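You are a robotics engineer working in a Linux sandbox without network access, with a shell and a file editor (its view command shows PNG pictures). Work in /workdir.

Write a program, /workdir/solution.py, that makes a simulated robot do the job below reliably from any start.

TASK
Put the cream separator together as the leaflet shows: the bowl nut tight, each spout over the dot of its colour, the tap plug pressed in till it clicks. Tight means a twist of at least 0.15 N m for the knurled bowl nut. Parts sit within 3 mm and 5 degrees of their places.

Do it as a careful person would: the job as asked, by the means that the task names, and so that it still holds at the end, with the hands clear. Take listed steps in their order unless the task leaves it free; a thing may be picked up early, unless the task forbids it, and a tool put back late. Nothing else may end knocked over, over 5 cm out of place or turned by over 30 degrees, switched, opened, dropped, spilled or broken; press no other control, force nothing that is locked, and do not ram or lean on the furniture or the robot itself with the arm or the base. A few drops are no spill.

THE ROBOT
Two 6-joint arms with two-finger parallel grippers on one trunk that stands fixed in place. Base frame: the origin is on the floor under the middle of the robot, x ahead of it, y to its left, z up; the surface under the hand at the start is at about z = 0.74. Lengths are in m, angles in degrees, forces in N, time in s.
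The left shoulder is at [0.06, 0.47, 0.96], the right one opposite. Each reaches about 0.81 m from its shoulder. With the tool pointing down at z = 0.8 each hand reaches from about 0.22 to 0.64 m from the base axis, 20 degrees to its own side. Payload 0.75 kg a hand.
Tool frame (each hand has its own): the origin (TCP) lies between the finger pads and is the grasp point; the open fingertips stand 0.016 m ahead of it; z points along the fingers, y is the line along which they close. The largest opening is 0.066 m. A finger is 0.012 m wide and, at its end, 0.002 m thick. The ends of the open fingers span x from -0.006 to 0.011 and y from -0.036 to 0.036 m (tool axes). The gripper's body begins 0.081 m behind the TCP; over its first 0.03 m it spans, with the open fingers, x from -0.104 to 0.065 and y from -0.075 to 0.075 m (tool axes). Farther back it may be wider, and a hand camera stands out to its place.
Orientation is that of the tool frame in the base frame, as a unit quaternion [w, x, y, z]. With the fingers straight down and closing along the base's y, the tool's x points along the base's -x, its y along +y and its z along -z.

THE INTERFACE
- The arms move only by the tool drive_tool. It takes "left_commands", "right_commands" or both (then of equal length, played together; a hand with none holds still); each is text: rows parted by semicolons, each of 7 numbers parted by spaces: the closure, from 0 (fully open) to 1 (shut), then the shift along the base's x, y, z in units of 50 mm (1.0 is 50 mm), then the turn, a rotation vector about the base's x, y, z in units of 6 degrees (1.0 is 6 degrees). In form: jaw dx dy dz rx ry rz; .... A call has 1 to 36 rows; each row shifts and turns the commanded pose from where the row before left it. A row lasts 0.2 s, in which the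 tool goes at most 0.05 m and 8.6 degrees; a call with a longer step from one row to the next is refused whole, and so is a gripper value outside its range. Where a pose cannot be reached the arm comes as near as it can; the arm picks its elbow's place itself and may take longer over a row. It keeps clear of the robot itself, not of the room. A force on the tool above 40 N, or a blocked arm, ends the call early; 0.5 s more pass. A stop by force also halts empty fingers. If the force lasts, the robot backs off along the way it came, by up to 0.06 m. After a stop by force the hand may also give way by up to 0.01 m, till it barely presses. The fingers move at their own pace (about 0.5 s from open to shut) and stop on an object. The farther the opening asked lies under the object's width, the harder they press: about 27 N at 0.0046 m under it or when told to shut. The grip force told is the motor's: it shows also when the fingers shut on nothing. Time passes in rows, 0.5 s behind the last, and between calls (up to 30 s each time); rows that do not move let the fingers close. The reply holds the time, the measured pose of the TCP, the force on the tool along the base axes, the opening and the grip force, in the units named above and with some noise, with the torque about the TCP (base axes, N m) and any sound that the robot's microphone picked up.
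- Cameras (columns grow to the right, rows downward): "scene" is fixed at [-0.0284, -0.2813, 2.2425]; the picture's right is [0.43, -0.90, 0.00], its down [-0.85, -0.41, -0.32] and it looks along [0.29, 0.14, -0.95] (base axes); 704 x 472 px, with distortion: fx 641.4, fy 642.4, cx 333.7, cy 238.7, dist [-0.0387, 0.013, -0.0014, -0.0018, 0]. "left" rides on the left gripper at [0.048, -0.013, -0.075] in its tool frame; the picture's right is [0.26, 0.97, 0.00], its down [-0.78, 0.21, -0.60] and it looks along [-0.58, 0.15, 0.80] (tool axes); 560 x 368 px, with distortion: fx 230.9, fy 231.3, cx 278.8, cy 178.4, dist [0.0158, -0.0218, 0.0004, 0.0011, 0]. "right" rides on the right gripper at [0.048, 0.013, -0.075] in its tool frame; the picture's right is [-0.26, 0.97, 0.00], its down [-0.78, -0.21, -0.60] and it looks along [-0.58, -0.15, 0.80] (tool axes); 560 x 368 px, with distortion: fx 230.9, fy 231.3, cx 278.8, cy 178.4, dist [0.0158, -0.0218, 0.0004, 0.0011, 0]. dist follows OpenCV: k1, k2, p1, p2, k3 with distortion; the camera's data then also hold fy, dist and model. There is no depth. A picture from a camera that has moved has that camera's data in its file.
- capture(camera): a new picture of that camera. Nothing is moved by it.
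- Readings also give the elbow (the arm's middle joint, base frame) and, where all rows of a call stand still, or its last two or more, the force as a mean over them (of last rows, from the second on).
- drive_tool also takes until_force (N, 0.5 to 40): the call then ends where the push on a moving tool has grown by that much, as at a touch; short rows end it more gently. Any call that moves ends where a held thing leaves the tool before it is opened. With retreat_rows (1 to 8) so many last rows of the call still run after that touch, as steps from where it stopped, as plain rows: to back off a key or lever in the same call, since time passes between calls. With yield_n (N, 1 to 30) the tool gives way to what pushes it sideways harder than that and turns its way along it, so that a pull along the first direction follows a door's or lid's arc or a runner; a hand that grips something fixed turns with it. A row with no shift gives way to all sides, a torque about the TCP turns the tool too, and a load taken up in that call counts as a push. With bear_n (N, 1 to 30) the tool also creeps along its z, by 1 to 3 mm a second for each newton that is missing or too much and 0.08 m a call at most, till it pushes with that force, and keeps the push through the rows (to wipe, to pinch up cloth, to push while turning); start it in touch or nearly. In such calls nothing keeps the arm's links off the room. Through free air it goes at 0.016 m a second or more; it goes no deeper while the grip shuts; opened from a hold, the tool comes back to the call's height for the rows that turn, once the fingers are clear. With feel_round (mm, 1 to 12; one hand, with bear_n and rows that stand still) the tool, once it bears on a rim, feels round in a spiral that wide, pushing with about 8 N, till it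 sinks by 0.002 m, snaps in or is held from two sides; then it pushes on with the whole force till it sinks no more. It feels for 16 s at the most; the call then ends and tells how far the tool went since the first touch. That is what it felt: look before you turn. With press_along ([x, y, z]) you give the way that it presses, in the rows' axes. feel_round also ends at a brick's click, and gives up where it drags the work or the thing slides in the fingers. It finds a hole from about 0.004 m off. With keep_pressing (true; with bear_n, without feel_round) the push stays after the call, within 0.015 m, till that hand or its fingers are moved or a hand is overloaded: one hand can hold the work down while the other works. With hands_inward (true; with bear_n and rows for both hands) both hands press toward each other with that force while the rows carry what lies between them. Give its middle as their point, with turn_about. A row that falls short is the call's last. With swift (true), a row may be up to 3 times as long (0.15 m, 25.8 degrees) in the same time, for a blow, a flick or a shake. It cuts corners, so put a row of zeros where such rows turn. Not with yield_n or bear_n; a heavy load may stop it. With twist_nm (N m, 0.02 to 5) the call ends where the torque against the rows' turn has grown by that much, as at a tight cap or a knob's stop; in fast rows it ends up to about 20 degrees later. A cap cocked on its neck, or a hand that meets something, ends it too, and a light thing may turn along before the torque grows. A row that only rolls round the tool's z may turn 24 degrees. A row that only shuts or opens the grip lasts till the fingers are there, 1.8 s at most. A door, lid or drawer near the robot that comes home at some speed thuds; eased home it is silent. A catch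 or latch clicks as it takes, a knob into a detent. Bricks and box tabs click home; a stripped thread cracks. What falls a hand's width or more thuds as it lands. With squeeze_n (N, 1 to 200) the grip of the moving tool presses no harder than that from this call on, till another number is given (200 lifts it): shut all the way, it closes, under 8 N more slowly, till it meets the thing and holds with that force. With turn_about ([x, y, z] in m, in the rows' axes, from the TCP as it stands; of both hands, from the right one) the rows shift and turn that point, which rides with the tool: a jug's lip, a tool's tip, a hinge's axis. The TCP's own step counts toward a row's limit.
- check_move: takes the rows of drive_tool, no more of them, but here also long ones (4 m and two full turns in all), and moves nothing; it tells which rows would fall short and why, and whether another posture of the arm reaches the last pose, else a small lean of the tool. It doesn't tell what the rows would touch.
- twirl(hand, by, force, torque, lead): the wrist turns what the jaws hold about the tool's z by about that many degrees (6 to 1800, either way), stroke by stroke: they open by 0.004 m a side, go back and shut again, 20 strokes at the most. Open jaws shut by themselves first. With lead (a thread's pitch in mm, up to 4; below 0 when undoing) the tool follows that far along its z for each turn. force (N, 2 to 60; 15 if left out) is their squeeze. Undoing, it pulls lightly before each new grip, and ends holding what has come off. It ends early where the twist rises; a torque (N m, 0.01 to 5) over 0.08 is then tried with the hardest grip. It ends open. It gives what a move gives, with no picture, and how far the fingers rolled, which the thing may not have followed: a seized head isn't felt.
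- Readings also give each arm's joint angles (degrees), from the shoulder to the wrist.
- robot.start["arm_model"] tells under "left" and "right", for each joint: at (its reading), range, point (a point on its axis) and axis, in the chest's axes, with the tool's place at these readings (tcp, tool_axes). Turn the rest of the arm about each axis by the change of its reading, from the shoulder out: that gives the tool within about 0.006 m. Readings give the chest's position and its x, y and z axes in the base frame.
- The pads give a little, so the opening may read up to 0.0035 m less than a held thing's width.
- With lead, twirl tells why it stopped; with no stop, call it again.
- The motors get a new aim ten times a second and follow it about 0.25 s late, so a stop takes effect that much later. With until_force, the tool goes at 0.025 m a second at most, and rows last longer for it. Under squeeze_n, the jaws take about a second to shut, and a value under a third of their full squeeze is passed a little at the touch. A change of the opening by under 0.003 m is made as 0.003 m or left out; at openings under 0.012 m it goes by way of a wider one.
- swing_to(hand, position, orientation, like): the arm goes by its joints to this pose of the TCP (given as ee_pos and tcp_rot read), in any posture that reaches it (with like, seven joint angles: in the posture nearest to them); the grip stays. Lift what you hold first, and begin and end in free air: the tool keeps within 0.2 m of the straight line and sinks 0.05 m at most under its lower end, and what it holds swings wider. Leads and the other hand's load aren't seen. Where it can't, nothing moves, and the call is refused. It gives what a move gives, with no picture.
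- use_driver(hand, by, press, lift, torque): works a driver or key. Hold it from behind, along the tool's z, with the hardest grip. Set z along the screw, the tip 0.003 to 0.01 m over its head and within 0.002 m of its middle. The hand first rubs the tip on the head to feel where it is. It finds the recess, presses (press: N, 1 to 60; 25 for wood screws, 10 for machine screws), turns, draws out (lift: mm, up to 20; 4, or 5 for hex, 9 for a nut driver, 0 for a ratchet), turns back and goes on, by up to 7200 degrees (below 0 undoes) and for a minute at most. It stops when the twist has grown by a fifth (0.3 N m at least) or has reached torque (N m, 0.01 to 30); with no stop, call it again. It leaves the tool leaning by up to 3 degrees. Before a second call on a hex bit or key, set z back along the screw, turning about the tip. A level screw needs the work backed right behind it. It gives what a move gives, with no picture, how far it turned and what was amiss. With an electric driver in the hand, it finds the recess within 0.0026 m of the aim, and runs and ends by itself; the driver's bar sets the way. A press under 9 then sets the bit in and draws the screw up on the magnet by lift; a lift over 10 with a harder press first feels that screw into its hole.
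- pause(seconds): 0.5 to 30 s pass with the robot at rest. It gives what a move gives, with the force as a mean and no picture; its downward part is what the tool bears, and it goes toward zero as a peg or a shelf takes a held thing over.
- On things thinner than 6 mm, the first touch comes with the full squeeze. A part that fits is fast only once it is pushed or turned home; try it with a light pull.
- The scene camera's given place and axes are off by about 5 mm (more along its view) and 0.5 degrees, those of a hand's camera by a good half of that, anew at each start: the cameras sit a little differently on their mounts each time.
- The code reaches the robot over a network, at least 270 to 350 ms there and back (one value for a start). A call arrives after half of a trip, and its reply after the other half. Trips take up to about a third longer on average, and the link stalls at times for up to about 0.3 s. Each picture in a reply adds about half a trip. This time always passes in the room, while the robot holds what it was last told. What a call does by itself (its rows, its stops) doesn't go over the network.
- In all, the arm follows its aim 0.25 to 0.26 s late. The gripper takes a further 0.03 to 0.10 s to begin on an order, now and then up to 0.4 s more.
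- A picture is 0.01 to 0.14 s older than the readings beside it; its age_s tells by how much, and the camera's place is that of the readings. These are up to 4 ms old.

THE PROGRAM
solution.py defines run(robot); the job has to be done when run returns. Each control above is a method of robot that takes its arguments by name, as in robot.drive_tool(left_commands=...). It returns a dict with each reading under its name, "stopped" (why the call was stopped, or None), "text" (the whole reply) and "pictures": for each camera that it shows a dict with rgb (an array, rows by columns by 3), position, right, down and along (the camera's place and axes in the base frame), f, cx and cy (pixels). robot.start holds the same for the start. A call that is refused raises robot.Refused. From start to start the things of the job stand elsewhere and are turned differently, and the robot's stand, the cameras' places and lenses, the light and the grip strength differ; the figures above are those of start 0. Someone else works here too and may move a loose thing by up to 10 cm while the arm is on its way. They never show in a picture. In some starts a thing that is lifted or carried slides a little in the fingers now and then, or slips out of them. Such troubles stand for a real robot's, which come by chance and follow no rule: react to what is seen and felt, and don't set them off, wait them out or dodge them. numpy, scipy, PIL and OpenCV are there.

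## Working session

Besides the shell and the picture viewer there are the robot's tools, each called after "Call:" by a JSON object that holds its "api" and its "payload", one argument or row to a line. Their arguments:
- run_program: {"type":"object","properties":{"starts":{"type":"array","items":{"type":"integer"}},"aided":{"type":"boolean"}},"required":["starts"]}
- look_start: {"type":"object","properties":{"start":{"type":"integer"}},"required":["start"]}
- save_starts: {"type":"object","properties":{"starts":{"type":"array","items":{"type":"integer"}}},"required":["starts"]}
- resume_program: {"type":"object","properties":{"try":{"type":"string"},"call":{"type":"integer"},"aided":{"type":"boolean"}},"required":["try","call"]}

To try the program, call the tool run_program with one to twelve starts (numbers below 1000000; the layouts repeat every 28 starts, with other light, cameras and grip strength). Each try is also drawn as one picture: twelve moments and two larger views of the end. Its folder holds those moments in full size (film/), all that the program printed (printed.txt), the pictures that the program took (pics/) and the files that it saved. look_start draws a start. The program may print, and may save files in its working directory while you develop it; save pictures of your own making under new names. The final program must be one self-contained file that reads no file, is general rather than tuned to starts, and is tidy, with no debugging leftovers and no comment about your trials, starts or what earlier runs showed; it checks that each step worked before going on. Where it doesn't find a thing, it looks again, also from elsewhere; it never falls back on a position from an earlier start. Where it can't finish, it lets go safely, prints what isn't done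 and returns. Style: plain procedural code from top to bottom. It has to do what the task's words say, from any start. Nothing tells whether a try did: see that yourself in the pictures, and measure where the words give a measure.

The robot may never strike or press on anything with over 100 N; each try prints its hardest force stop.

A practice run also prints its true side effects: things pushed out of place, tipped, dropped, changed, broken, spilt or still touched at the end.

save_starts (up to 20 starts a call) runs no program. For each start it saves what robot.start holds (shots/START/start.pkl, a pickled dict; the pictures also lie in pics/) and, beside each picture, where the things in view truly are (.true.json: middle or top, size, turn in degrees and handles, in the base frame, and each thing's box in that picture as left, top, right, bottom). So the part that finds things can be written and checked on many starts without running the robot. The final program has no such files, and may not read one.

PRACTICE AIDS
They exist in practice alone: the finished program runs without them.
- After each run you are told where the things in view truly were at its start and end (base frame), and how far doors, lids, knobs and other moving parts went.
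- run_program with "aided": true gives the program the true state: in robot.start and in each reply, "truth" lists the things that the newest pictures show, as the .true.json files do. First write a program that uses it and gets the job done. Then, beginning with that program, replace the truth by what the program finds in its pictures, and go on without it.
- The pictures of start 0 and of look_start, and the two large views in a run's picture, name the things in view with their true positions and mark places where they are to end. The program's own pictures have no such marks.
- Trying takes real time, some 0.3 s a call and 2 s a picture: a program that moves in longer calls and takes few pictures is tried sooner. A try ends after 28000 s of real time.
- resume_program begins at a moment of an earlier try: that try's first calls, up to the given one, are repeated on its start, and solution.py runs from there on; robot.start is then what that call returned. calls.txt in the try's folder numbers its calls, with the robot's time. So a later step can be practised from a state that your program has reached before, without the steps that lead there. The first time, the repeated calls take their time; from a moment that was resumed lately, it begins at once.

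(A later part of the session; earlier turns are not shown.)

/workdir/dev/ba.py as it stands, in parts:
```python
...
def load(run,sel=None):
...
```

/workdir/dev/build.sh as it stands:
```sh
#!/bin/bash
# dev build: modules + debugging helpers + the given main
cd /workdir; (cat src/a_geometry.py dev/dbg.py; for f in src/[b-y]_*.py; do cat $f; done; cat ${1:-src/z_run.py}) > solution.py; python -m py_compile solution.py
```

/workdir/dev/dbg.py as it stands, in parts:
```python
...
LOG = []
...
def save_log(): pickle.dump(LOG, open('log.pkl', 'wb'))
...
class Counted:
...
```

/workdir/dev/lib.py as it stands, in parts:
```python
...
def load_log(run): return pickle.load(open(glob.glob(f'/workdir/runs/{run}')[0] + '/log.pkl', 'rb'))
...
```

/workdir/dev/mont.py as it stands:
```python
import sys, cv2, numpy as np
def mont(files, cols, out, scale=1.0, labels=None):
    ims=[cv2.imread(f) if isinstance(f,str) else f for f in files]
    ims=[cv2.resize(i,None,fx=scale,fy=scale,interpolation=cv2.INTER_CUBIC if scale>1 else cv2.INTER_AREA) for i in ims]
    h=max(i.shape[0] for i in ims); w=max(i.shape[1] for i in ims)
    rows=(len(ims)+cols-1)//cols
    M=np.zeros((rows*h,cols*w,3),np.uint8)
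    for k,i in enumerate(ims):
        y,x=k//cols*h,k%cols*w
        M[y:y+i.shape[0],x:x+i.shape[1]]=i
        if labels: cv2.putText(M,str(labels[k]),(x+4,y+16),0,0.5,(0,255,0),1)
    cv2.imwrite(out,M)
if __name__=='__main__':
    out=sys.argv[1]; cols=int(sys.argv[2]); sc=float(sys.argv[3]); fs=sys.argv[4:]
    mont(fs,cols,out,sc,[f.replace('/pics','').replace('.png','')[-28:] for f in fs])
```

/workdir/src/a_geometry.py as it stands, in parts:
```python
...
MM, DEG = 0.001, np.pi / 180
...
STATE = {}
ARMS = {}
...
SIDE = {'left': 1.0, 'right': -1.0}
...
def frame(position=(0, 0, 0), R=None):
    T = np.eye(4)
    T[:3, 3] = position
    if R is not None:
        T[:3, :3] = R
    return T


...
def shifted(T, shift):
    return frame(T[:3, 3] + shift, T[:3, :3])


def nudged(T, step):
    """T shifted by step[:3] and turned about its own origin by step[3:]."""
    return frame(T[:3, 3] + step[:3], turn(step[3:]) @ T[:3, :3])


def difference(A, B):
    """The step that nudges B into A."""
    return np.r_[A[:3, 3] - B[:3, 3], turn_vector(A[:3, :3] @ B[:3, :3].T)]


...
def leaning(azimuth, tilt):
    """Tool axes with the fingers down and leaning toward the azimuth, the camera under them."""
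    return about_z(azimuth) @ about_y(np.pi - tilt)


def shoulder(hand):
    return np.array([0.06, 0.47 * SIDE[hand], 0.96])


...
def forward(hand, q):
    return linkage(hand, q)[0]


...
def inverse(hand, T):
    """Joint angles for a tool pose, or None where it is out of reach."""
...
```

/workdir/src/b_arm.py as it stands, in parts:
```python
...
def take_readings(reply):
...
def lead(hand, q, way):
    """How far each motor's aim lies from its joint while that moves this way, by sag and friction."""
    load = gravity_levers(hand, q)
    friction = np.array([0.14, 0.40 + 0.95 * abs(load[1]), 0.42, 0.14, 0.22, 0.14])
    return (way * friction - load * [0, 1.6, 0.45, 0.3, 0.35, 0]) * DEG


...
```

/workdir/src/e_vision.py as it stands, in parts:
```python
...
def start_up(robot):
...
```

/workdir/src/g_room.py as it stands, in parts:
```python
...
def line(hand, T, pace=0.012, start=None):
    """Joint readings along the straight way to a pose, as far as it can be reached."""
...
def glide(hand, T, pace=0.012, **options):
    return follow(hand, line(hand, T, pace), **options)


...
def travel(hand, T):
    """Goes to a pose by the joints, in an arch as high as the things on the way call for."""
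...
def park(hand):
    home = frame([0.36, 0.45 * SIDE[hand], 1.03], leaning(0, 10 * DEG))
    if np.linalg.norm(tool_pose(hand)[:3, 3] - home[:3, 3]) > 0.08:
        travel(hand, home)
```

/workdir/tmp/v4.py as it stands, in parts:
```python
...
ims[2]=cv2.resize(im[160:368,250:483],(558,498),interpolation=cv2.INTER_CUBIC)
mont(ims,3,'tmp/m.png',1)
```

```bash
cd /workdir && python - <<'EOF'
import pickle, numpy as np
np.set_printoptions(precision=2, suppress=True, linewidth=200)
L=[e for e in pickle.load(open('runs/013_start2/log.pkl','rb')) if e[0]=='x']
p0=L[0][2]; q0=L[0][3]
for e in L: print('%-9s'%e[1], (e[2]-p0)*1000, np.degrees(e[3]-q0), e[4], round(e[5]-L[0][5],1))
EOF
```

```text
zero      [0. 0. 0.] [0. 0. 0. 0. 0. 0.] 8.0 0.0
zero      [ 0.  -0.2  0.1] [-0.01 -0.04  0.05 -0.   -0.02  0.  ] 9.2 0.7
zero      [ 0.  -0.4  0. ] [-0.03 -0.08  0.12 -0.01 -0.09  0.  ] 10.5 1.4
zero      [-0.1 -0.5  0.2] [-0.03 -0.11  0.13 -0.01 -0.08  0.  ] 11.7 2.1
zero      [-0.1 -0.6  0.3] [-0.03 -0.14  0.18 -0.01 -0.1   0.  ] 12.9 2.8
zero      [-0.1 -0.7  0.5] [-0.04 -0.18  0.2  -0.01 -0.11  0.  ] 14.2 3.7
zero      [-0.2 -0.7  0.7] [-0.03 -0.21  0.2  -0.01 -0.1   0.  ] 15.4 4.4
zero      [-0.2 -0.8  0.8] [-0.04 -0.22  0.2  -0.01 -0.09  0.  ] 16.7 5.1
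updown3   [ 0.9 -1.   6.1] [-0.21 -0.6  -0.13  0.2   0.08 -0.3 ] 19.3 6.6
updown3   [ 0.8 -0.9  7.1] [-0.2  -0.65 -0.2   0.2   0.12 -0.3 ] 22.0 8.4
updown3   [-0.3 -1.5  6.6] [-0.15 -0.85  0.17  0.19 -0.   -0.2 ] 24.6 9.9
updown3   [ 0.5 -0.9  8.4] [-0.16 -0.87 -0.08  0.18  0.   -0.2 ] 27.2 11.7
updown3   [ 0.6 -1.6  8.1] [-0.23 -0.93  0.05  0.19 -0.03 -0.4 ] 29.9 13.2
updown3   [ 0.8 -1.2 10.1] [-0.22 -1.   -0.19  0.2   0.11 -0.3 ] 32.5 15.0
updown3   [ 0.9 -1.1 10.3] [-0.22 -1.01 -0.18  0.19  0.02 -0.3 ] 35.2 16.5
updown3   [ 0.7 -1.4 10.4] [-0.22 -1.04 -0.18  0.19  0.13 -0.3 ] 37.8 18.3
updown15  [ 0.8 -1.4 12.1] [-0.23 -1.15 -0.3   0.19  0.22 -0.3 ] 45.2 22.6
updown15  [ 0.6 -1.7 12. ] [-0.23 -1.25 -0.12  0.19  0.1  -0.4 ] 52.7 27.0
updown15  [ 1.  -1.2 13.8] [-0.23 -1.31 -0.34  0.19  0.18 -0.4 ] 60.1 31.6
updown15  [ 0.7 -1.7 13.1] [-0.24 -1.39 -0.09  0.19  0.01 -0.4 ] 67.5 36.1
updown15  [ 0.4 -2.  12.7] [-0.24 -1.45  0.08  0.19 -0.1  -0.4 ] 75.0 40.2
updown15  [ 0.4 -2.  12.8] [-0.24 -1.48  0.1   0.19 -0.11 -0.4 ] 82.4 44.8
updown15  [ 0.3 -2.1 13.5] [-0.24 -1.51  0.01  0.19  0.01 -0.4 ] 89.9 49.5
updown15  [ 0.7 -1.8 15.1] [-0.25 -1.53 -0.24  0.18  0.19 -0.4 ] 97.3 54.0
up        [ 0.  -2.4 32.6] [-0.23 -1.49 -3.99  0.19  5.   -0.3 ] 99.2 55.4
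down      [ 0.5 -1.6 14.7] [-0.22 -1.54 -0.11  0.19  0.01 -0.4 ] 101.0 56.4
up        [-0.3 -2.7 31.6] [-0.23 -1.54 -3.72  0.19  4.8  -0.3 ] 102.8 57.5
down      [ 0.  -2.1 13.7] [-0.22 -1.59  0.09  0.19 -0.01 -0.4 ] 104.7 58.7
up        [ 0.  -2.5 32.4] [-0.23 -1.51 -3.9   0.19  4.9  -0.3 ] 106.5 59.8
down      [ 0.6 -1.5 15.6] [-0.22 -1.59 -0.21  0.19  0.09 -0.4 ] 108.4 60.9
up        [ 0.1 -2.1 34.1] [-0.22 -1.52 -4.19  0.2   5.11 -0.3 ] 110.2 62.2
down      [ 0.3 -1.7 14.9] [-0.21 -1.59 -0.11  0.2   0.09 -0.4 ] 112.1 63.2
up        [ 0.2 -2.7 33.4] [-0.26 -1.55 -4.02  0.18  5.01 -0.3 ] 113.9 64.3
down      [ 1.1 -1.8 15.7] [-0.27 -1.56 -0.3   0.18  0.18 -0.4 ] 115.8 65.4
up        [-0.2 -3.2 31.4] [-0.27 -1.55 -3.7   0.18  4.88 -0.4 ] 117.6 66.7
down      [ 0.5 -2.1 14.8] [-0.25 -1.62 -0.02  0.18 -0.01 -0.4 ] 119.5 67.8
up        [ 0.3 -2.2 34.6] [-0.23 -1.57 -4.2   0.19  5.09 -0.3 ] 121.3 68.9
down      [ 0.4 -2.4 13.5] [-0.27 -1.6   0.17  0.18 -0.12 -0.4 ] 123.1 70.0
up        [-0.3 -3.  32.3] [-0.25 -1.58 -3.82  0.18  4.98 -0.3 ] 125.0 71.3
down      [ 0.4 -2.  14.7] [-0.24 -1.62 -0.02  0.19 -0.01 -0.4 ] 126.8 72.3
creep     [ 0.6 -1.8 14.4] [-0.24 -1.62  0.08  0.19 -0.21 -0.4 ] 128.3 73.1
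creep     [ 0.1 -2.1 11.2] [-0.23 -1.61  0.68  0.19 -0.81 -0.4 ] 129.7 74.0
creep     [-0.2 -2.2  9.3] [-0.22 -1.59  1.    0.19 -1.11 -0.4 ] 131.2 75.0
creep     [ 0.  -2.   8.8] [-0.22 -1.61  1.17  0.19 -1.42 -0.4 ] 132.6 75.9
creep     [ 0.2 -2.2  7.3] [-0.25 -1.58  1.44  0.19 -1.78 -0.4 ] 134.0 76.7
creep     [ 0.5 -2.   6.5] [-0.25 -1.55  1.58  0.18 -2.03 -0.4 ] 135.5 77.6
creep     [ 0.5 -1.8  5.6] [-0.24 -1.54  1.79  0.19 -2.39 -0.4 ] 136.9 78.4
creep     [ 0.2 -2.4  3.2] [-0.26 -1.55  2.26  0.18 -2.81 -0.4 ] 138.4 79.4
creep     [ 0.4 -2.2  2.7] [-0.26 -1.53  2.36  0.18 -3.01 -0.4 ] 139.8 80.1
creep     [ 0.3 -1.9  0.2] [-0.24 -1.39  2.62  0.19 -3.39 -0.4 ] 141.3 80.9
creep     [ 0.3 -1.8 -2. ] [-0.23 -1.29  2.91  0.19 -3.79 -0.4 ] 142.7 81.6
creep     [ 0.6 -1.7 -4.4] [-0.25 -1.16  3.2   0.19 -4.21 -0.4 ] 144.1 82.3
creepx    [ 0.7 -2.  -5.9] [-0.29 -1.03  3.25  0.2  -4.22 -0.4 ] 145.6 83.4
creepx    [ 2.4 -3.2 -8.4] [-0.54 -0.73  3.23  0.29 -4.24 -0.6 ] 147.0 84.2
creepx    [  3.5  -3.9 -11. ] [-0.71 -0.41  3.17  0.4  -4.22 -0.8 ] 148.5 85.1
creepx    [  5.9  -4.6 -10.7] [-0.97 -0.23  2.89  0.48 -4.2  -1.1 ] 149.9 85.9
creepx    [ 8.2 -3.1 -9.6] [-1.07  0.11  2.22  0.58 -4.09 -1.2 ] 151.3 86.7
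creepx    [ 10.2  -3.2 -10.4] [-1.26  0.4   1.94  0.68 -4.04 -1.5 ] 152.8 87.5
creepx    [ 12.   -3.6 -10.3] [-1.46  0.61  1.6   0.78 -3.9  -1.8 ] 154.2 88.6
creepx    [ 13.8  -3.8 -10.3] [-1.65  0.82  1.29  0.89 -3.81 -2.  ] 155.7 89.4
creepx    [ 15.8  -3.9 -10.4] [-1.84  1.11  0.87  0.99 -3.62 -2.3 ] 157.1 90.1
creepx    [ 17.4  -3.1 -10.6] [-1.93  1.44  0.41  1.09 -3.5  -2.3 ] 158.5 91.0
creepx    [ 20.   -3.3 -10.9] [-2.17  1.78 -0.03  1.18 -3.41 -2.6 ] 159.9 91.8
creepx    [ 21.6  -3.4 -11.1] [-2.33  2.04 -0.39  1.29 -3.27 -2.8 ] 161.4 92.6
creep-x   [ 21.8  -3.3 -11. ] [-2.34  2.05 -0.41  1.29 -3.29 -2.9 ] 162.8 93.6
creep-x   [ 20.9  -2.5 -11.4] [-2.21  2.08 -0.39  1.3  -3.29 -2.7 ] 164.3 94.5
creep-x   [ 19.8  -2.1 -12.5] [-2.06  2.08 -0.23  1.18 -3.31 -2.5 ] 165.7 95.3
creep-x   [ 17.3  -2.6 -15.3] [-1.88  2.06  0.21  1.08 -3.28 -2.3 ] 167.2 96.2
creep-x   [ 15.3  -2.3 -17.4] [-1.67  2.    0.65  0.98 -3.44 -2.  ] 168.6 97.0
creep-x   [ 13.9  -2.5 -19.3] [-1.55  1.98  1.    0.88 -3.6  -1.9 ] 170.1 97.8
creep-x   [ 12.   -2.8 -22.2] [-1.41  1.99  1.46  0.8  -3.72 -1.7 ] 171.5 98.9
creep-x   [ 10.6  -2.8 -23.1] [-1.26  1.91  1.72  0.68 -3.79 -1.5 ] 172.9 99.7
creep-x   [  7.6  -2.2 -24. ] [-0.95  1.69  2.21  0.58 -3.98 -1.1 ] 174.4 100.5
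creep-x   [  5.1  -2.3 -23.8] [-0.74  1.35  2.68  0.49 -4.09 -0.8 ] 175.8 101.3
creep-x   [  3.8  -1.5 -23.1] [-0.54  1.2   2.78  0.39 -4.11 -0.6 ] 177.3 102.1
creep-x   [  1.   -1.9 -22.5] [-0.3   0.76  3.33  0.2  -4.26 -0.4 ] 178.7 102.9
zero      [  0.8  -2.  -22.6] [-0.3   0.71  3.42  0.2  -4.29 -0.4 ] 180.0 103.6
zero      [  0.6  -2.  -22.5] [-0.28  0.69  3.43  0.2  -4.28 -0.4 ] 181.2 104.5
zero      [  0.5  -2.1 -22.5] [-0.28  0.66  3.48  0.2  -4.3  -0.3 ] 182.4 105.2
zero      [  0.5  -2.3 -22.3] [-0.3   0.61  3.51  0.2  -4.29 -0.3 ] 183.7 105.9
zero      [  0.4  -2.3 -22.2] [-0.29  0.57  3.56  0.2  -4.32 -0.3 ] 184.9 106.5
zero      [  0.3  -2.3 -22. ] [-0.27  0.55  3.56  0.18 -4.31 -0.3 ] 186.2 107.2
zero      [  0.2  -2.4 -21.9] [-0.27  0.51  3.59  0.18 -4.31 -0.3 ] 187.4 107.9
zero      [  0.1  -2.3 -21.8] [-0.25  0.49  3.62  0.18 -4.38 -0.3 ] 188.6 108.5
```

```bash
cd /workdir && cat > dev/t10.py <<'EOF'
exec(open('/workdir/dev/lib.py').read())
np.set_printoptions(precision=2, suppress=True, linewidth=220, sign=' ')
L=load_log(sys.argv[1]+'*'); prev=None; n=0
for e in L:
    if e[0]=='note' and int(sys.argv[2])<=n<int(sys.argv[3]): print('   #',e[2][:60])
    if e[0]!='reply': continue
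    n+=1
    if prev and int(sys.argv[2])<=n<int(sys.argv[3]):
        for h in SIDE:
            q,aim,way=e[2][h]; q0,aim0,way0=prev[2][h]
            if np.abs(q-q0).max()>0.1*DEG:
                held=aim-lead(h,q,way)
                err=difference(forward(h,q),forward(h,held))[:3]/MM
                print(h[0],'want',np.round((held-q0)/DEG,2)[:5],'rev',(way*(way!=way0)).astype(int)[:5],'err',((q-held)/DEG)[:5],'mm',err.round(1))
    prev=e
EOF
python dev/t10.py 010 20 100
```

```text
l want [ 0.04 -0.09  0.21  0.   -0.26] rev [ 0  0  0  0  0] err [-0.03 -0.06 -0.    0.11  0.23] mm [-0.8  0.3  0.2]
r want [ 58.54  60.77 -43.74   6.85 -26.58] rev [ 1  0  0  1  0] err [ 0.03  0.03  0.05  0.13 -0.02] mm [-0.7  0.  -0.6]
   # take look disc 1 0.81 [-0.7 -0.6  0. ]
r want [ 0.26  5.14 -3.75 -0.03 -1.63] rev [ 0  0  0  0  0] err [ 0.03 -0.13  0.53  0.02 -0.09] mm [-1.3 -1.9 -1.6]
r want [-0.01  0.13 -0.53 -0.02  0.1 ] rev [ 0  0  0  0  1] err [ 0.01  0.08 -0.15  0.22  0.02] mm [-0.4  0.8 -0. ]
r want [-0.01 -0.02  0.15 -0.25 -0.  ] rev [ 0  0  1 -1  0] err [-0.    0.04 -0.09 -0.05  0.06] mm [ 0.2  0.1  0.1]
r want [ 0.16  3.55 -2.85  0.01 -0.76] rev [ 0  0 -1  0 -1] err [-0.04 -0.18  0.26  0.1  -0.03] mm [-0.2 -0.7  0.5]
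r want [ 0.01  0.04 -0.05 -0.1   0.01] rev [ 0  0  0  0  0] err [ 0.07  0.26 -0.49 -0.11  0.06] mm [ 0.3  1.7 -0.1]
   # closed [ 0.2  0.9 -0.4] after [-0.4 -0.8 -0.2] width 58.10 3
r want [-0.07 -4.77 -0.94 -0.46  5.7 ] rev [ 0 -1  0  0  1] err [ 0.05  0.55 -0.73 -0.05  0.33] mm [ 0.2  1.4 -1.9]
   # lifted width 58.10 None
r want [-11.14  -9.86  -5.2  -21.29  22.23] rev [-1  1  0  0  0] err [-0.04 -0.09 -0.48 -0.2   0.27] mm [ 1.4  0.   3.8]
   # sight disc 1 0.73 moved [-0.9 -0.  -0.5 -0.3 -0.9  0.2] towe
r want [-0.15  0.79 -0.94  0.61  1.37] rev [ 0  0  0  1  0] err [ 0.02 -0.26  0.72  0.07 -0.56] mm [-0.8 -0.2 -1.4]
r want [-0.    0.26 -0.72 -0.01  0.55] rev [ 0  0  0  0  0] err [ 0.    0.45 -0.57  0.01  0.75] mm [-0.3 -0.6 -1.6]
r want [-0.   -0.45  0.57 -0.01 -0.75] rev [ 0 -1  1  0 -1] err [-0.02 -0.   -0.15 -0.05 -0.16] mm [ 0.9  0.7  1.1]
r want [ 0.02 -0.01  0.15  0.05  0.16] rev [ 0  0  0  0  1] err [-0.02 -0.45  0.84 -0.06 -0.34] mm [-0.9 -1.6 -0.1]
r want [ 0.02  0.46 -0.84  0.06  0.34] rev [ 0  1 -1  0  0] err [-0.03 -0.21 -0.13  0.04 -0.03] mm [ 0.5  0.4  2.8]
   # sight disc 1 0.75 moved [ 0. -0.  0. -0. -0.  0.] tower [Non
r want [ 0.03  1.33  4.21 -0.56 -4.98] rev [ 0  0  1 -1 -1] err [-0.06 -0.13 -0.04  0.05 -0.05] mm [ 0.6  0.   1.5]
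r want [ 0.06  0.13  0.01 -0.01  0.01] rev [ 0  0  0  0  0] err [-0.07  0.05  0.02  0.01 -0.18] mm [ 0.8 -0.1 -0.5]
r want [ 0.04 -0.01 -0.02 -0.01  0.21] rev [ 1  0  0  0  1] err [ 0.22  0.03  0.17 -0.48 -0.17] mm [-0.5  0.6 -0.7]
r want [-0.22 -0.03 -0.13  0.44  0.17] rev [-1  0 -1  1  0] err [-0.19  0.17 -0.34  0.06  0.59] mm [ 0.9 -2.  -0.2]
r want [ 0.19 -0.22  0.34 -0.01 -0.58] rev [ 1 -1  1  0 -1] err [-0.03 -0.05  0.17  0.   -0.43] mm [ 0.6  0.5 -0.3]
   # at entry [ 0.3  0.5 57.7]
r want [ 0.03  0.54  1.06 -0.23 -1.28] rev [ 0  1  0 -1  0] err [ 0.01 -0.02  0.41 -0.06 -0.26] mm [-0.5 -0.6 -1.9]
   # down to 46.50 [-0.7 -0.6 45.2] [1.5, 0.3, 3.5]
r want [-0.01  0.64  0.69 -0.13 -1.4 ] rev [ 0  0  0  0  0] err [ 0.04  0.32 -0.36 -0.2   0.54] mm [ 0.  -0.8 -1.3]
   # down to 35.00 [-0.2 -0.7 34.3] [0.7, -0.5, 4.3]
r want [-0.03  0.45  1.33 -0.08 -2.14] rev [-1  0  0  0  0] err [ 0.02  0.19 -0.21 -0.09  0.24] mm [ 0.1 -0.2 -0.7]
   # down to 23.50 [ 0.  -0.2 22.8] [1.3, 4.6, 4.3]
r want [-0.02  0.52  1.07 -0.11 -1.79] rev [ 0  0  0  0  0] err [-0.07  0.26 -0.24 -0.13  0.34] mm [ 0.7 -1.1 -1.3]
   # down to 12.00 [ 0.5 -1.  11.2] [0.8, 1.9, 4.2]
r want [ 0.02 -0.03 -0.04  0.07  0.08] rev [ 0  0  0  0  0] err [-0.02  0.01  0.03 -0.17 -0.08] mm [ 0.6 -0.3 -0.1]
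r want [ 1.44 -5.01 -0.05  0.42  5.29] rev [ 1 -1 -1  1  1] err [ 0.13  0.22 -0.46 -0.23  0.39] mm [ 0.1  0.8  0.6]
r want [-0.03 -0.04  0.09  0.05 -0.08] rev [ 0  0  0  0  0] err [ 0.04 -0.   -0.2  -0.04  0.09] mm [ 0.2  0.7  1.2]
   # placed disc 1 [0.69, None, 0.77, 0.54] [ 2.1 -0.6 -0.7] tilt
   # plan disc 2 ('left', 25, 1.7)
r want [-49.35 -56.14  52.2   16.44   4.42] rev [-1  1  1  0  0] err [-0.2  -0.21 -0.02  0.24  0.15] mm [-0.7 -0.3  1.1]
l want [-56.5   32.64  11.85  30.36 -23.12] rev [-1  1  0  0 -1] err [-0.02 -0.18  0.03  0.03  0.33] mm [-0.   0.8  1.2]
r want [ 0.04  0.04  0.   -0.05 -0.04] rev [ 0  0  0  0  0] err [-0.09  0.03  0.25  0.08  0.1 ] mm [-1.3 -0.3 -1.6]
   # take look disc 2 0.78 [-0.4  0.6  0.1]
l want [ 2.    4.84  1.33  4.43 -5.96] rev [ 1  0  0  0  0] err [-0.11  0.11  0.    0.07  0.3 ] mm [-0.5  0.9 -0.3]
l want [ 0.11 -0.12 -0.   -0.01 -0.3 ] rev [ 0 -1  0  0  0] err [-0.12  0.04  0.08  0.11  0.27] mm [-0.6  1.  -0.1]
l want [ 0.12 -0.   -0.08 -0.17 -0.27] rev [ 0  0 -1 -1  0] err [ 0.02 -0.17 -0.14 -0.12 -0.24] mm [ 0.6 -2.1  1. ]
l want [-0.    0.14  0.14  0.12  0.24] rev [ 0  1  1  1  1] err [ 0.03 -0.   -0.07 -0.1  -0.02] mm [ 0.2 -0.5  0.1]
l want [ 1.58  3.32  0.52  3.16 -3.53] rev [ 0  0  0  0 -1] err [-0.02 -0.1   0.14  0.01  0.15] mm [-0.5  1.   0.4]
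l want [ 0.    0.02 -0.03 -0.   -0.03] rev [ 0  0  0  0  0] err [ 0.02 -0.02  0.21  0.31 -0.27] mm [-0.1  0.5 -0.4]
   # closed [ 0.4 -0.8 -0.5] after [ 0.3 -1.1  0. ] width 58.10 3
l want [-0.02 -8.66 -0.55 -5.34  7.49] rev [ 0 -1 -1 -1  1] err [ 0.13  0.25 -0.38 -0.36  0.16] mm [ 0.7 -0.8 -0.4]
   # lifted width 58.10 None
l want [ -1.72  39.34 -96.56 -26.46  22.25] rev [-1  1  0  0  0] err [ 0.24  0.13 -0.4  -0.77  0.29] mm [ 0.3  0.1  0.5]
   # sight disc 2 0.63 moved [-0.4  0.3 -0.8 -0.4 -0.1  0.2] towe
l want [ 4.86 -5.14  9.99 -1.88 -5.18] rev [ 1  0  1  0 -1] err [ 0.1   0.36 -0.12 -0.1  -0.06] mm [ 0.9  0.1 -3.2]
l want [-0.1  -0.35  0.12  0.09  0.01] rev [-1 -1  0  1  0] err [-0.04  0.33 -0.69  0.1   0.43] mm [ 0.3 -0.6  0.3]
   # sight disc 2 0.64 moved [ 0.  -0.  -0.   0.   0.1  0. ] towe
l want [ 0.01 -0.17  6.42  0.09 -6.52] rev [ 0  0  0  0  0] err [-0.08 -0.04 -0.33  0.02  0.7 ] mm [-1.2  0.3  1.6]
l want [ 0.08  0.11  0.33 -0.   -0.7 ] rev [ 1  1  0  0  0] err [ 0.   -0.11  0.72  0.   -0.44] mm [-0.7  0.9 -2.9]
l want [-0.    0.11 -0.72 -0.    0.44] rev [ 0  0 -1  0  1] err [ 0.01 -0.1   0.77  0.2  -0.49] mm [-0.1  1.3 -3.3]
l want [-0.01  0.1  -0.77 -0.19  0.49] rev [ 0  0  0 -1  0] err [ 0.01 -0.13 -0.23 -0.21  0.22] mm [-0.2 -0.4  2.7]
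l want [-0.01  0.13  0.23  0.21 -0.22] rev [ 0  0  1  1 -1] err [ 0.03 -0.04  0.68  0.4  -0.67] mm [ 0.9  1.  -3. ]
   # at entry [ 0.8  1.  52. ]
l want [-0.03  0.32  0.74 -0.27 -1.09] rev [ 0  0  0 -1  0] err [-0.    0.01 -0.64 -0.34  0.48] mm [-0.3 -1.2  3.4]
   # down to 44.25 [-0.3 -1.4 48.3] [0.5, -2.5, 4.4]
l want [ 0.    0.47  1.9   0.37 -2.16] rev [ 0  0  0  1  0] err [ 0.17  0.09 -0.62 -0.48  0.35] mm [ 1.2 -0.5  2.5]
   # down to 33.50 [ 1.  -0.7 35.9] [2.2, -4.0, 4.9]
l want [-0.16  0.42  1.72  0.52 -1.96] rev [-1  0  0  0  0] err [ 0.04 -0.12 -0.25 -0.32  0.13] mm [ 0.1 -0.8  2.7]
   # down to 22.75 [-0.1 -1.  25.4] [2.7, -3.0, 4.6]
l want [-0.03  0.65  1.21  0.45 -1.68] rev [ 0  0  0  0  0] err [ 0.02 -0.16 -0.27 -0.33  0.22] mm [-0.1 -0.9  3.2]
   # down to 12.00 [-0.  -1.  15.8] [-1.6, 1.9, 3.7]
l want [ 0.  0.  0.  0. -0.] rev [ 0  0  0  0  0] err [ 0.02  0.03 -0.29 -0.12  0.29] mm [ 0.  -0.2  1.1]
l want [-0.02 -0.03  0.29  0.12 -0.29] rev [ 0  0  0  0  0] err [ 0.01  0.03 -0.51  0.1   0.38] mm [ 0.9 -0.4  2.6]
l want [-0.32 -8.05  6.38  0.08  1.7 ] rev [-1 -1  1  1  1] err [-0.08  0.18 -0.94 -0.08  0.62] mm [ 0.1 -1.9  3.4]
   # placed disc 2 [0.67, 0.53, None, 0.81, 0.54] [ 1.4 -1.   1.4
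   # plan disc 3 ('left', 25, 1.5)
l want [  6.77 -25.68  67.2   34.17 -15.13] rev [ 1  1  0  0 -1] err [-0.12 -0.52  0.24  0.01  0.46] mm [-1.1  1.2  2.6]
   # take look disc 3 0.78 [-0.4 -0.2  0.4]
l want [ 2.08  5.47 -0.18  4.65 -5.23] rev [ 0  0 -1  0  0] err [ 0.04  0.14 -0.53 -0.54  0.32] mm [ 1.4 -1.3  0.7]
l want [-0.04 -0.15  0.53  0.54 -0.33] rev [-1 -1  1  0  0] err [-0.05  0.01  0.05  0.07  0.13] mm [-0.4  0.5 -0.1]
l want [ 1.56  3.56 -0.6   3.29 -2.88] rev [ 1  1 -1  0  0] err [-0.1  -0.1   0.1   0.39 -0.25] mm [ 0.1 -1.1  0.5]
l want [ 0.02  0.02 -0.02 -0.08  0.05] rev [ 0  0  0  0  0] err [ 0.19 -0.   -0.16 -0.42 -0.25] mm [ 0.9 -0.7  0.1]
   # closed [-0.2  1.1 -0.5] after [-1.1  1.6 -0.4] width 57.80 3
l want [-0.19 -7.95 -0.55 -7.61  6.31] rev [ 0 -1  0 -1  1] err [ 0.25  0.14 -0.16 -0.77 -0.1 ] mm [ 0.1  0.2 -1. ]
   # lifted width 57.80 None
l want [-12.99  29.46 -78.38 -39.52  25.4 ] rev [-1  1  0  0  0] err [ 0.31 -0.35  0.5  -0.4  -0.31] mm [ 1.7  1.6  1.1]
   # sight disc 3 0.62 moved [-0.6  0.2 -1.6  2.7  0.1 -1.7] towe
l want [ 3.81  1.45 -2.12  1.65  0.57] rev [ 1  0  0  1  0] err [-0.1   0.21 -0.42  0.26  0.  ] mm [ 0.5 -1.1  0.4]
l want [ 0.12 -0.21  0.4  -0.24 -0.01] rev [ 0 -1  1 -1  0] err [-0.04  0.3  -0.09 -0.26  0.53] mm [-1.9  0.4 -3.7]
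l want [ 0.04 -0.31  0.09  0.26 -0.47] rev [ 0  0  0  1 -1] err [ 0.   -0.29  0.63  0.15 -0.21] mm [-0.3  1.2 -0.6]
l want [-0.    0.3  -0.62 -0.15  0.21] rev [ 0  1 -1 -1  1] err [ 0.07 -0.14 -0.16  0.05 -0.03] mm [ 1.2  0.1  2.8]
l want [-0.08  0.15  0.16 -0.01  0.  ] rev [-1  0  1  0  0] err [-0.02  0.03  0.31 -0.29  0.09] mm [-1.7  0.3 -2.6]
   # sight disc 3 0.64 moved [ 0.1 -0.  -0.   0.   0.1 -0.1] towe
l want [ 0.    0.31  5.21  0.25 -6.04] rev [ 0  0  0  1 -1] err [-0.06  0.27  0.11  0.17 -0.24] mm [-0.1 -0.2 -3.5]
l want [ 0.09 -0.27 -0.1  -0.09  0.24] rev [ 1 -1 -1 -1  1] err [ 0.09  0.22 -0.99 -0.42  0.65] mm [ 0.7 -1.2  3.2]
l want [-0.09 -0.23  0.99  0.41 -0.65] rev [-1  0  1  1 -1] err [-0.02 -0.3   0.78  0.28 -0.68] mm [ 0.2  0.7 -0.8]
l want [ 0.    0.3  -0.77 -0.28  0.67] rev [ 0  1 -1 -1  1] err [-0.01 -0.22  0.   -0.22  0.16] mm [-0.8 -0.2  2.2]
l want [ 0.01  0.22 -0.    0.22 -0.16] rev [ 0  0  0  1 -1] err [-0.03 -0.1  -0.11 -0.02 -0.17] mm [ 0.3 -1.   2.2]
   # at entry [ 0.  -1.3 54.1]
l want [ 0.03  0.42  1.41  0.   -1.47] rev [ 1  0  1  0  0] err [ 0.09  0.06  0.31  0.2   0.  ] mm [ 0.5  2.  -2.8]
   # down to 42.00 [ 0.2  1.9 39.2] [-2.0, 1.3, 3.5]
l want [-0.08  0.35  0.85 -0.11 -1.57] rev [-1  0  0 -1  0] err [-0.07  0.17  0.16  0.1   0.27] mm [-1.4  1.  -3.5]
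   # down to 32.00 [-1.4  1.2 28.6] [-0.9, 2.1, 3.5]
l want [ 0.08  0.3   0.87 -0.11 -1.78] rev [ 1  0  0  0  0] err [-0.06  0.05  0.43  0.11  0.19] mm [-1.7  1.7 -3.8]
   # down to 22.00 [-1.7  1.9 18.3] [-4.5, 4.5, 2.0]
l want [ 0.04  0.42  0.48 -0.11 -1.64] rev [ 0  0  0  0  0] err [-0.04  0.21  0.42  0.11  0.12] mm [-1.6  1.9 -5.4]
   # down to 12.00 [-1.7  1.8  7.4] [-11.2, 15.8, 1.2]
l want [ 0.  0.  0.  0. -0.] rev [ 0  0  0  0  0] err [-0.01  0.04 -0.09 -0.1   0.09] mm [-0.3 -0.3  0. ]
l want [ 0.01 -0.04  0.09  0.1  -0.09] rev [ 0  0  0  0  0] err [ 0.01  0.03 -0.09  0.1   0.1 ] mm [ 0.3  0.2  0. ]
l want [-0.01 -7.95  6.1  -0.1   1.86] rev [ 0 -1  1  0  1] err [-0.05  0.09  0.17  0.11  0.04] mm [-0.7  0.6 -2.2]
   # placed disc 3 [0.55, 0.53, None, None, 0.8, 0.59] [ 0.6 -0.8
   # plan disc 4 ('left', 25, 1.7)
l want [ 14.82 -31.28  74.48  39.89 -15.13] rev [ 1  1  0  1 -1] err [ 0.33 -0.54 -0.1  -0.59  0.53] mm [ 0.6  1.7  3.1]
r want [ 0.23 -0.44 -0.35 -0.16 -0.19] rev [ 0  0  0  0  0] err [-0.23  0.44  0.35  0.16  0.19] mm [-1.6 -0.8 -4.4]
   # take look disc 4 0.78 [ 0.2 -1.4  0. ]
l want [ 1.97  6.32  0.05  6.59 -5.64] rev [ 0  0 -1  0  0] err [-0.12  0.   -0.11  0.21  0.07] mm [ 0.7 -0.8  0.5]
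l want [ 0.12 -0.    0.07 -0.21 -0.01] rev [ 0  0  1 -1  0] err [-0.03  0.26 -0.03 -0.38 -0.  ] mm [-1.2  0.  -1.7]
l want [ 0.03 -0.27  0.    0.38  0.  ] rev [ 0 -1  0  1  0] err [-0.02  0.24  0.22  0.22 -0.01] mm [-1.6  1.3 -1.8]
```

```bash
cd /workdir && cat > dev/x5.py <<'EOF'
def run(robot):
    robot = Counted(robot)
    start_up(robot)
    rng = np.random.default_rng(int(robot.start['left_ee_pos'][0] * 1e4))
    raw = {h: forward(h, ARMS[h]['aim']) for h in SIDE}
    real = robot.robot.drive_tool
    class Spy:
        start = robot.start
        def drive_tool(self, **k):
            for h in SIDE:
                if h + '_commands' in k:
                    path = []
                    for row in k[h + '_commands'].split(';'):
                        v = np.array(row.split(), float); raw[h] = nudged(raw[h], np.r_[v[1:4] * .05, v[4:] * 6 * DEG]); path.append(raw[h])
                    r = real(**k); take_readings(r)
                    LOG.append(('x', h, path, ARMS[h]['q'].copy(), r['time'], r[h + '_contact_force'], r[h + '_wrist_torque']))
                    return r
    STATE['robot'] = Spy()
    park('left')
    for h in ('right', 'left'):
        for c in ([0.42, -0.08, 0.95], [0.35, 0.25 * SIDE[h], 0.92]):
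            d = np.array(c) - shoulder(h)
            T = frame(c, leaning(np.arctan2(d[1], d[0]), 25 * DEG))
            travel(h, T)
            for k in range(10):
                G = shifted(T, rng.normal(size=3) * [8 * MM, 8 * MM, 15 * MM])
                for i in range(4): glide(h, G)
        park(h)
    save_log()
EOF
dev/build.sh dev/x5.py
```

```text
(no output)
```

Call:
{"api": "run_program", "payload": {
  "starts": [2,3,7],
  "aided": true
}}

```text
start 2: the program ran to its end; ended at 266 s after 167 calls; force stops 0; side effects: none; picture: runs/014_start2/film.png
truly, at the start (base frame, m): bowl base middle [0.6, 0.119, 0.783], turned -73.0 degrees; sealing ring middle [0.286, 0.348, 0.76], turned -83.0 degrees; cone disc middle [0.298, 0.259, 0.772], turned -83.0 degrees; cone disc middle [0.309, 0.17, 0.772], turned -83.0 degrees; cone disc middle [0.32, 0.08, 0.772], turned -83.0 degrees; cone disc middle [0.376, 0.359, 0.772], turned -83.0 degrees; cone disc middle [0.387, 0.27, 0.772], turned -83.0 degrees; cone disc middle [0.398, 0.181, 0.772], turned -83.0 degrees; brass top disc middle [0.41, 0.092, 0.777], turned -83.0 degrees; bowl hood middle [0.553, 0.427, 0.773], turned -7.0 degrees; skim milk spout middle [0.353, -0.213, 0.769], turned -18.0 degrees; cream spout middle [0.289, -0.394, 0.761], turned -91.0 degrees; float chamber middle [0.692, -0.189, 0.763], turned 146.0 degrees; milk float middle [0.407, 0.471, 0.753], turned -121.0 degrees; milk tank middle [0.557, -0.503, 0.78], turned 143.0 degrees; knurled bowl nut middle [0.582, 0.221, 0.746], turned 167.0 degrees
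truly, at the end (base frame, m): bowl base middle [0.6, 0.119, 0.783], turned -73.0 degrees; sealing ring middle [0.286, 0.348, 0.76], turned -83.0 degrees; cone disc middle [0.298, 0.259, 0.772], turned -83.0 degrees; cone disc middle [0.309, 0.17, 0.772], turned -83.0 degrees; cone disc middle [0.32, 0.08, 0.772], turned -83.0 degrees; cone disc middle [0.376, 0.359, 0.772], turned -83.0 degrees; cone disc middle [0.387, 0.27, 0.772], turned -83.0 degrees; cone disc middle [0.398, 0.181, 0.772], turned -83.0 degrees; brass top disc middle [0.41, 0.092, 0.777], turned -83.0 degrees; bowl hood middle [0.553, 0.427, 0.773], turned -7.0 degrees; skim milk spout middle [0.353, -0.213, 0.769], turned -18.0 degrees; cream spout middle [0.289, -0.394, 0.761], turned -91.0 degrees; float chamber middle [0.692, -0.189, 0.763], turned 146.0 degrees; milk float middle [0.407, 0.471, 0.753], turned -121.0 degrees; milk tank middle [0.557, -0.503, 0.78], turned 143.0 degrees; knurled bowl nut middle [0.582, 0.221, 0.746], turned 167.0 degrees

start 3: the program ran to its end; ended at 271 s after 167 calls; force stops 0; side effects: none; picture: runs/014_start3/film.png
truly, at the start (base frame, m): bowl base middle [0.504, 0.04, 0.783], turned 14.0 degrees; sealing ring middle [0.304, 0.325, 0.76], turned -92.0 degrees; cone disc middle [0.301, 0.235, 0.772], turned -92.0 degrees; cone disc middle [0.297, 0.146, 0.772], turned -92.0 degrees; cone disc middle [0.294, 0.056, 0.772], turned -92.0 degrees; cone disc middle [0.394, 0.322, 0.772], turned -92.0 degrees; cone disc middle [0.391, 0.232, 0.772], turned -92.0 degrees; cone disc middle [0.387, 0.142, 0.772], turned -92.0 degrees; brass top disc middle [0.384, 0.052, 0.777], turned -92.0 degrees; bowl hood middle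 [0.516, 0.172, 0.773], turned -8.0 degrees; skim milk spout middle [0.331, -0.268, 0.769], turned -15.0 degrees; cream spout middle [0.273, -0.475, 0.761], turned -113.0 degrees; float chamber middle [0.576, -0.302, 0.763], turned -47.0 degrees; milk float middle [0.519, 0.269, 0.753], turned 5.0 degrees; milk tank middle [0.513, -0.475, 0.78], turned 2.0 degrees; knurled bowl nut middle [0.469, 0.368, 0.746], turned 89.0 degrees
truly, at the end (base frame, m): bowl base middle [0.504, 0.04, 0.783], turned 14.0 degrees; sealing ring middle [0.304, 0.325, 0.76], turned -92.0 degrees; cone disc middle [0.301, 0.235, 0.772], turned -92.0 degrees; cone disc middle [0.297, 0.146, 0.772], turned -92.0 degrees; cone disc middle [0.294, 0.056, 0.772], turned -92.0 degrees; cone disc middle [0.394, 0.322, 0.772], turned -92.0 degrees; cone disc middle [0.391, 0.232, 0.772], turned -92.0 degrees; cone disc middle [0.387, 0.142, 0.772], turned -92.0 degrees; brass top disc middle [0.384, 0.052, 0.777], turned -92.0 degrees; bowl hood middle [0.516, 0.172, 0.773], turned -8.0 degrees; skim milk spout middle [0.331, -0.268, 0.769], turned -15.0 degrees; cream spout middle [0.273, -0.475, 0.761], turned -113.0 degrees; float chamber middle [0.576, -0.302, 0.763], turned -47.0 degrees; milk float middle [0.519, 0.269, 0.753], turned 5.0 degrees; milk tank middle [0.513, -0.475, 0.78], turned 2.0 degrees; knurled bowl nut middle [0.469, 0.368, 0.746], turned 89.0 degrees

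start 7: the program ran to its end; ended at 273 s after 167 calls; force stops 0; side effects: none; picture: runs/014_start7/film.png
truly, at the start (base frame, m): bowl base middle [0.483, 0.094, 0.783], turned 170.0 degrees; sealing ring middle [0.253, 0.41, 0.76], turned -93.0 degrees; cone disc middle [0.249, 0.32, 0.772], turned -93.0 degrees; cone disc middle [0.244, 0.23, 0.772], turned -93.0 degrees; cone disc middle [0.239, 0.141, 0.772], turned -93.0 degrees; cone disc middle [0.343, 0.406, 0.772], turned -93.0 degrees; cone disc middle [0.338, 0.316, 0.772], turned -93.0 degrees; cone disc middle [0.334, 0.226, 0.772], turned -93.0 degrees; brass top disc middle [0.329, 0.136, 0.777], turned -93.0 degrees; bowl hood middle [0.511, 0.223, 0.773], turned -104.0 degrees; skim milk spout middle [0.281, -0.218, 0.769], turned -15.0 degrees; cream spout middle [0.274, -0.434, 0.761], turned 164.0 degrees; float chamber middle [0.483, -0.252, 0.763], turned -158.0 degrees; milk float middle [0.494, 0.319, 0.753], turned 73.0 degrees; milk tank middle [0.497, -0.469, 0.78], turned -15.0 degrees; knurled bowl nut middle [0.428, 0.361, 0.746], turned -104.0 degrees
truly, at the end (base frame, m): bowl base middle [0.483, 0.094, 0.783], turned 170.0 degrees; sealing ring middle [0.253, 0.41, 0.76], turned -93.0 degrees; cone disc middle [0.249, 0.32, 0.772], turned -93.0 degrees; cone disc middle [0.244, 0.23, 0.772], turned -93.0 degrees; cone disc middle [0.239, 0.141, 0.772], turned -93.0 degrees; cone disc middle [0.343, 0.406, 0.772], turned -93.0 degrees; cone disc middle [0.338, 0.316, 0.772], turned -93.0 degrees; cone disc middle [0.334, 0.226, 0.772], turned -93.0 degrees; brass top disc middle [0.329, 0.136, 0.777], turned -93.0 degrees; bowl hood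 middle [0.511, 0.223, 0.773], turned -104.0 degrees; skim milk spout middle [0.281, -0.218, 0.769], turned -15.0 degrees; cream spout middle [0.274, -0.434, 0.761], turned 164.0 degrees; float chamber middle [0.483, -0.252, 0.763], turned -158.0 degrees; milk float middle [0.494, 0.319, 0.753], turned 73.0 degrees; milk tank middle [0.497, -0.469, 0.78], turned -15.0 degrees; knurled bowl nut middle [0.428, 0.361, 0.746], turned -104.0 degrees
```

```bash
cd /workdir && cat > dev/t11.py <<'EOF'
exec(open('/workdir/dev/lib.py').read())
np.set_printoptions(precision=2, suppress=True, linewidth=220, sign=' ')
import matplotlib; matplotlib.use('Agg'); import matplotlib.pyplot as plt
fig,ax=plt.subplots(6,5,figsize=(20,16))
for si,s in enumerate((2,3,7)):
  L=[e for e in load_log(f'014_start{s}') if e[0]=='x']
  for hi,h in enumerate(('right','left')):
    E=[e for e in L if e[1]==h]; 
    if h=='left': E=E[1:]
    C=np.array([inverse(h,e[2][-1]) for e in E]); Q=np.array([e[3] for e in E])
    S=np.array([lead(h,q,np.zeros(6)) for q in Q]); F=np.array([lead(h,q,np.ones(6)) for q in Q])-S
    dq=np.diff(Q,axis=0,prepend=Q[:1])/DEG
    for j in range(5):
        a=ax[si*2+hi,j]; y=(C-Q-S)[:,j]/DEG
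        a.scatter(range(len(y)),y,c=np.where(dq[:,j]>0.08,'r',np.where(dq[:,j]<-0.08,'b','0.6')),s=14); a.set_title(f'{s} {h} j{j} F={F[5,j]/DEG:.2f},{F[60,j]/DEG:.2f}'); a.grid()
plt.tight_layout(); plt.savefig('tmp/m.png',dpi=75)
EOF
python dev/t11.py
```

```text
Traceback (most recent call last):
  File "/workdir/dev/t11.py", line 3, in <module>
    import matplotlib; matplotlib.use('Agg'); import matplotlib.pyplot as plt
    ^^^^^^^^^^^^^^^^^
ModuleNotFoundError: No module named 'matplotlib'
```

View /workdir/tmp/m.png

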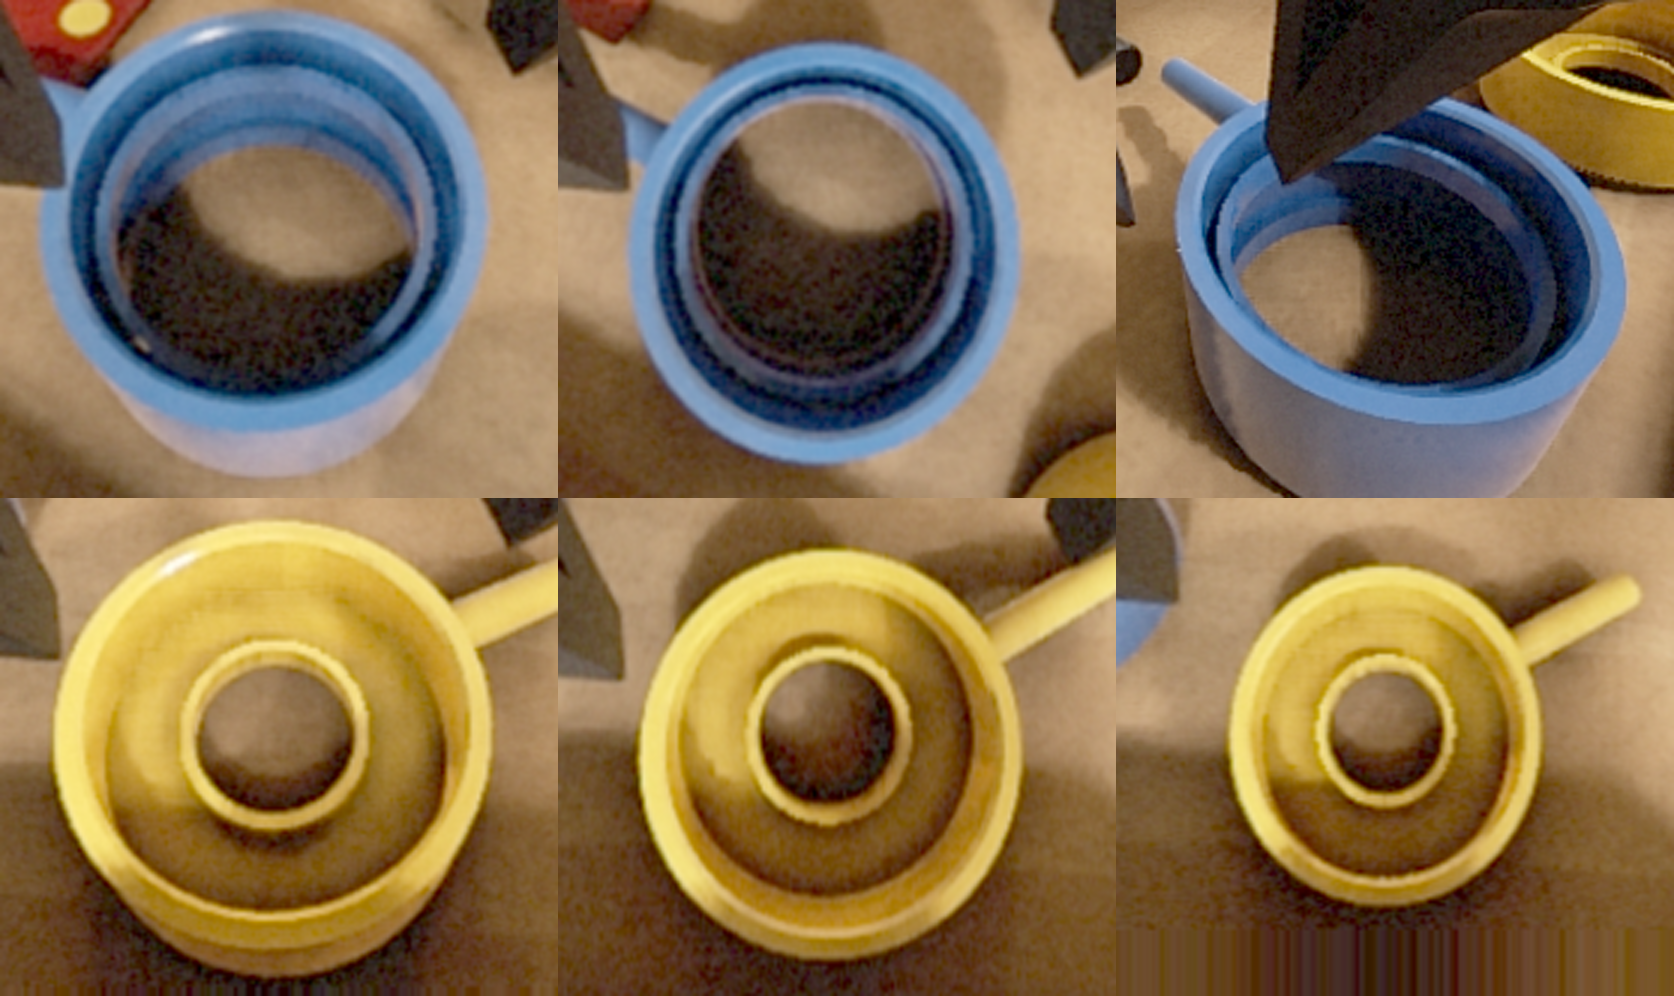

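```bash
cd /workdir && cat >> dev/lib.py <<'EOF'
def plot(xs, ys, cs=None, title='', size=(330, 220), ylim=None, ystep=0.5):
    im = np.full((size[1], size[0], 3), 255, np.uint8); xs = np.asarray(xs, float); ys = np.asarray(ys, float)
    lo, hi = ylim or (ys.min() - 1e-3, ys.max() + 1e-3)
    X = lambda x: int(30 + (x - xs.min()) / (np.ptp(xs) + 1e-9) * (size[0] - 36)); Y = lambda y: int(size[1] - 6 - (y - lo) / (hi - lo) * (size[1] - 26))
    for g in np.arange(np.ceil(lo / ystep) * ystep, hi, ystep):
        cv2.line(im, (30, Y(g)), (size[0], Y(g)), (220, 220, 220)); cv2.putText(im, '%g' % round(g, 3), (0, Y(g) + 3), 0, 0.35, (0, 0, 0))
    for i, (x, y) in enumerate(zip(xs, ys)): cv2.circle(im, (X(x), Y(y)), 2, (0, 0, 0) if cs is None else cs[i], -1)
    cv2.putText(im, title, (32, 13), 0, 0.45, (0, 0, 0)); return im
EOF
cat > dev/t11.py <<'EOF'
exec(open('/workdir/dev/lib.py').read())
ims=[]
for si,s in enumerate((2,3,7)):
  L=[e for e in load_log(f'014_start{s}') if e[0]=='x']
  for hi,h in enumerate(('right','left')):
    E=[e for e in L if e[1]==h]; 
    if h=='left': E=E[1:]
    C=np.array([inverse(h,e[2][-1]) for e in E]); Q=np.array([e[3] for e in E])
    S=np.array([lead(h,q,np.zeros(6)) for q in Q]); F=np.array([lead(h,q,np.ones(6)) for q in Q])-S
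    dq=np.diff(Q,axis=0,prepend=Q[:1])/DEG
    for j in range(5):
        y=(C-Q-S)[:,j]/DEG
        ims.append(plot(range(len(y)),y,[(0,0,255) if d>0.08 else (255,0,0) if d<-0.08 else (150,150,150) for d in dq[:,j]],f'{s} {h} j{j} F={F[5,j]/DEG:.2f},{F[60,j]/DEG:.2f}'))
mont(ims,5,'tmp/m.png')
EOF
python dev/t11.py
```

```text
(no output)
```

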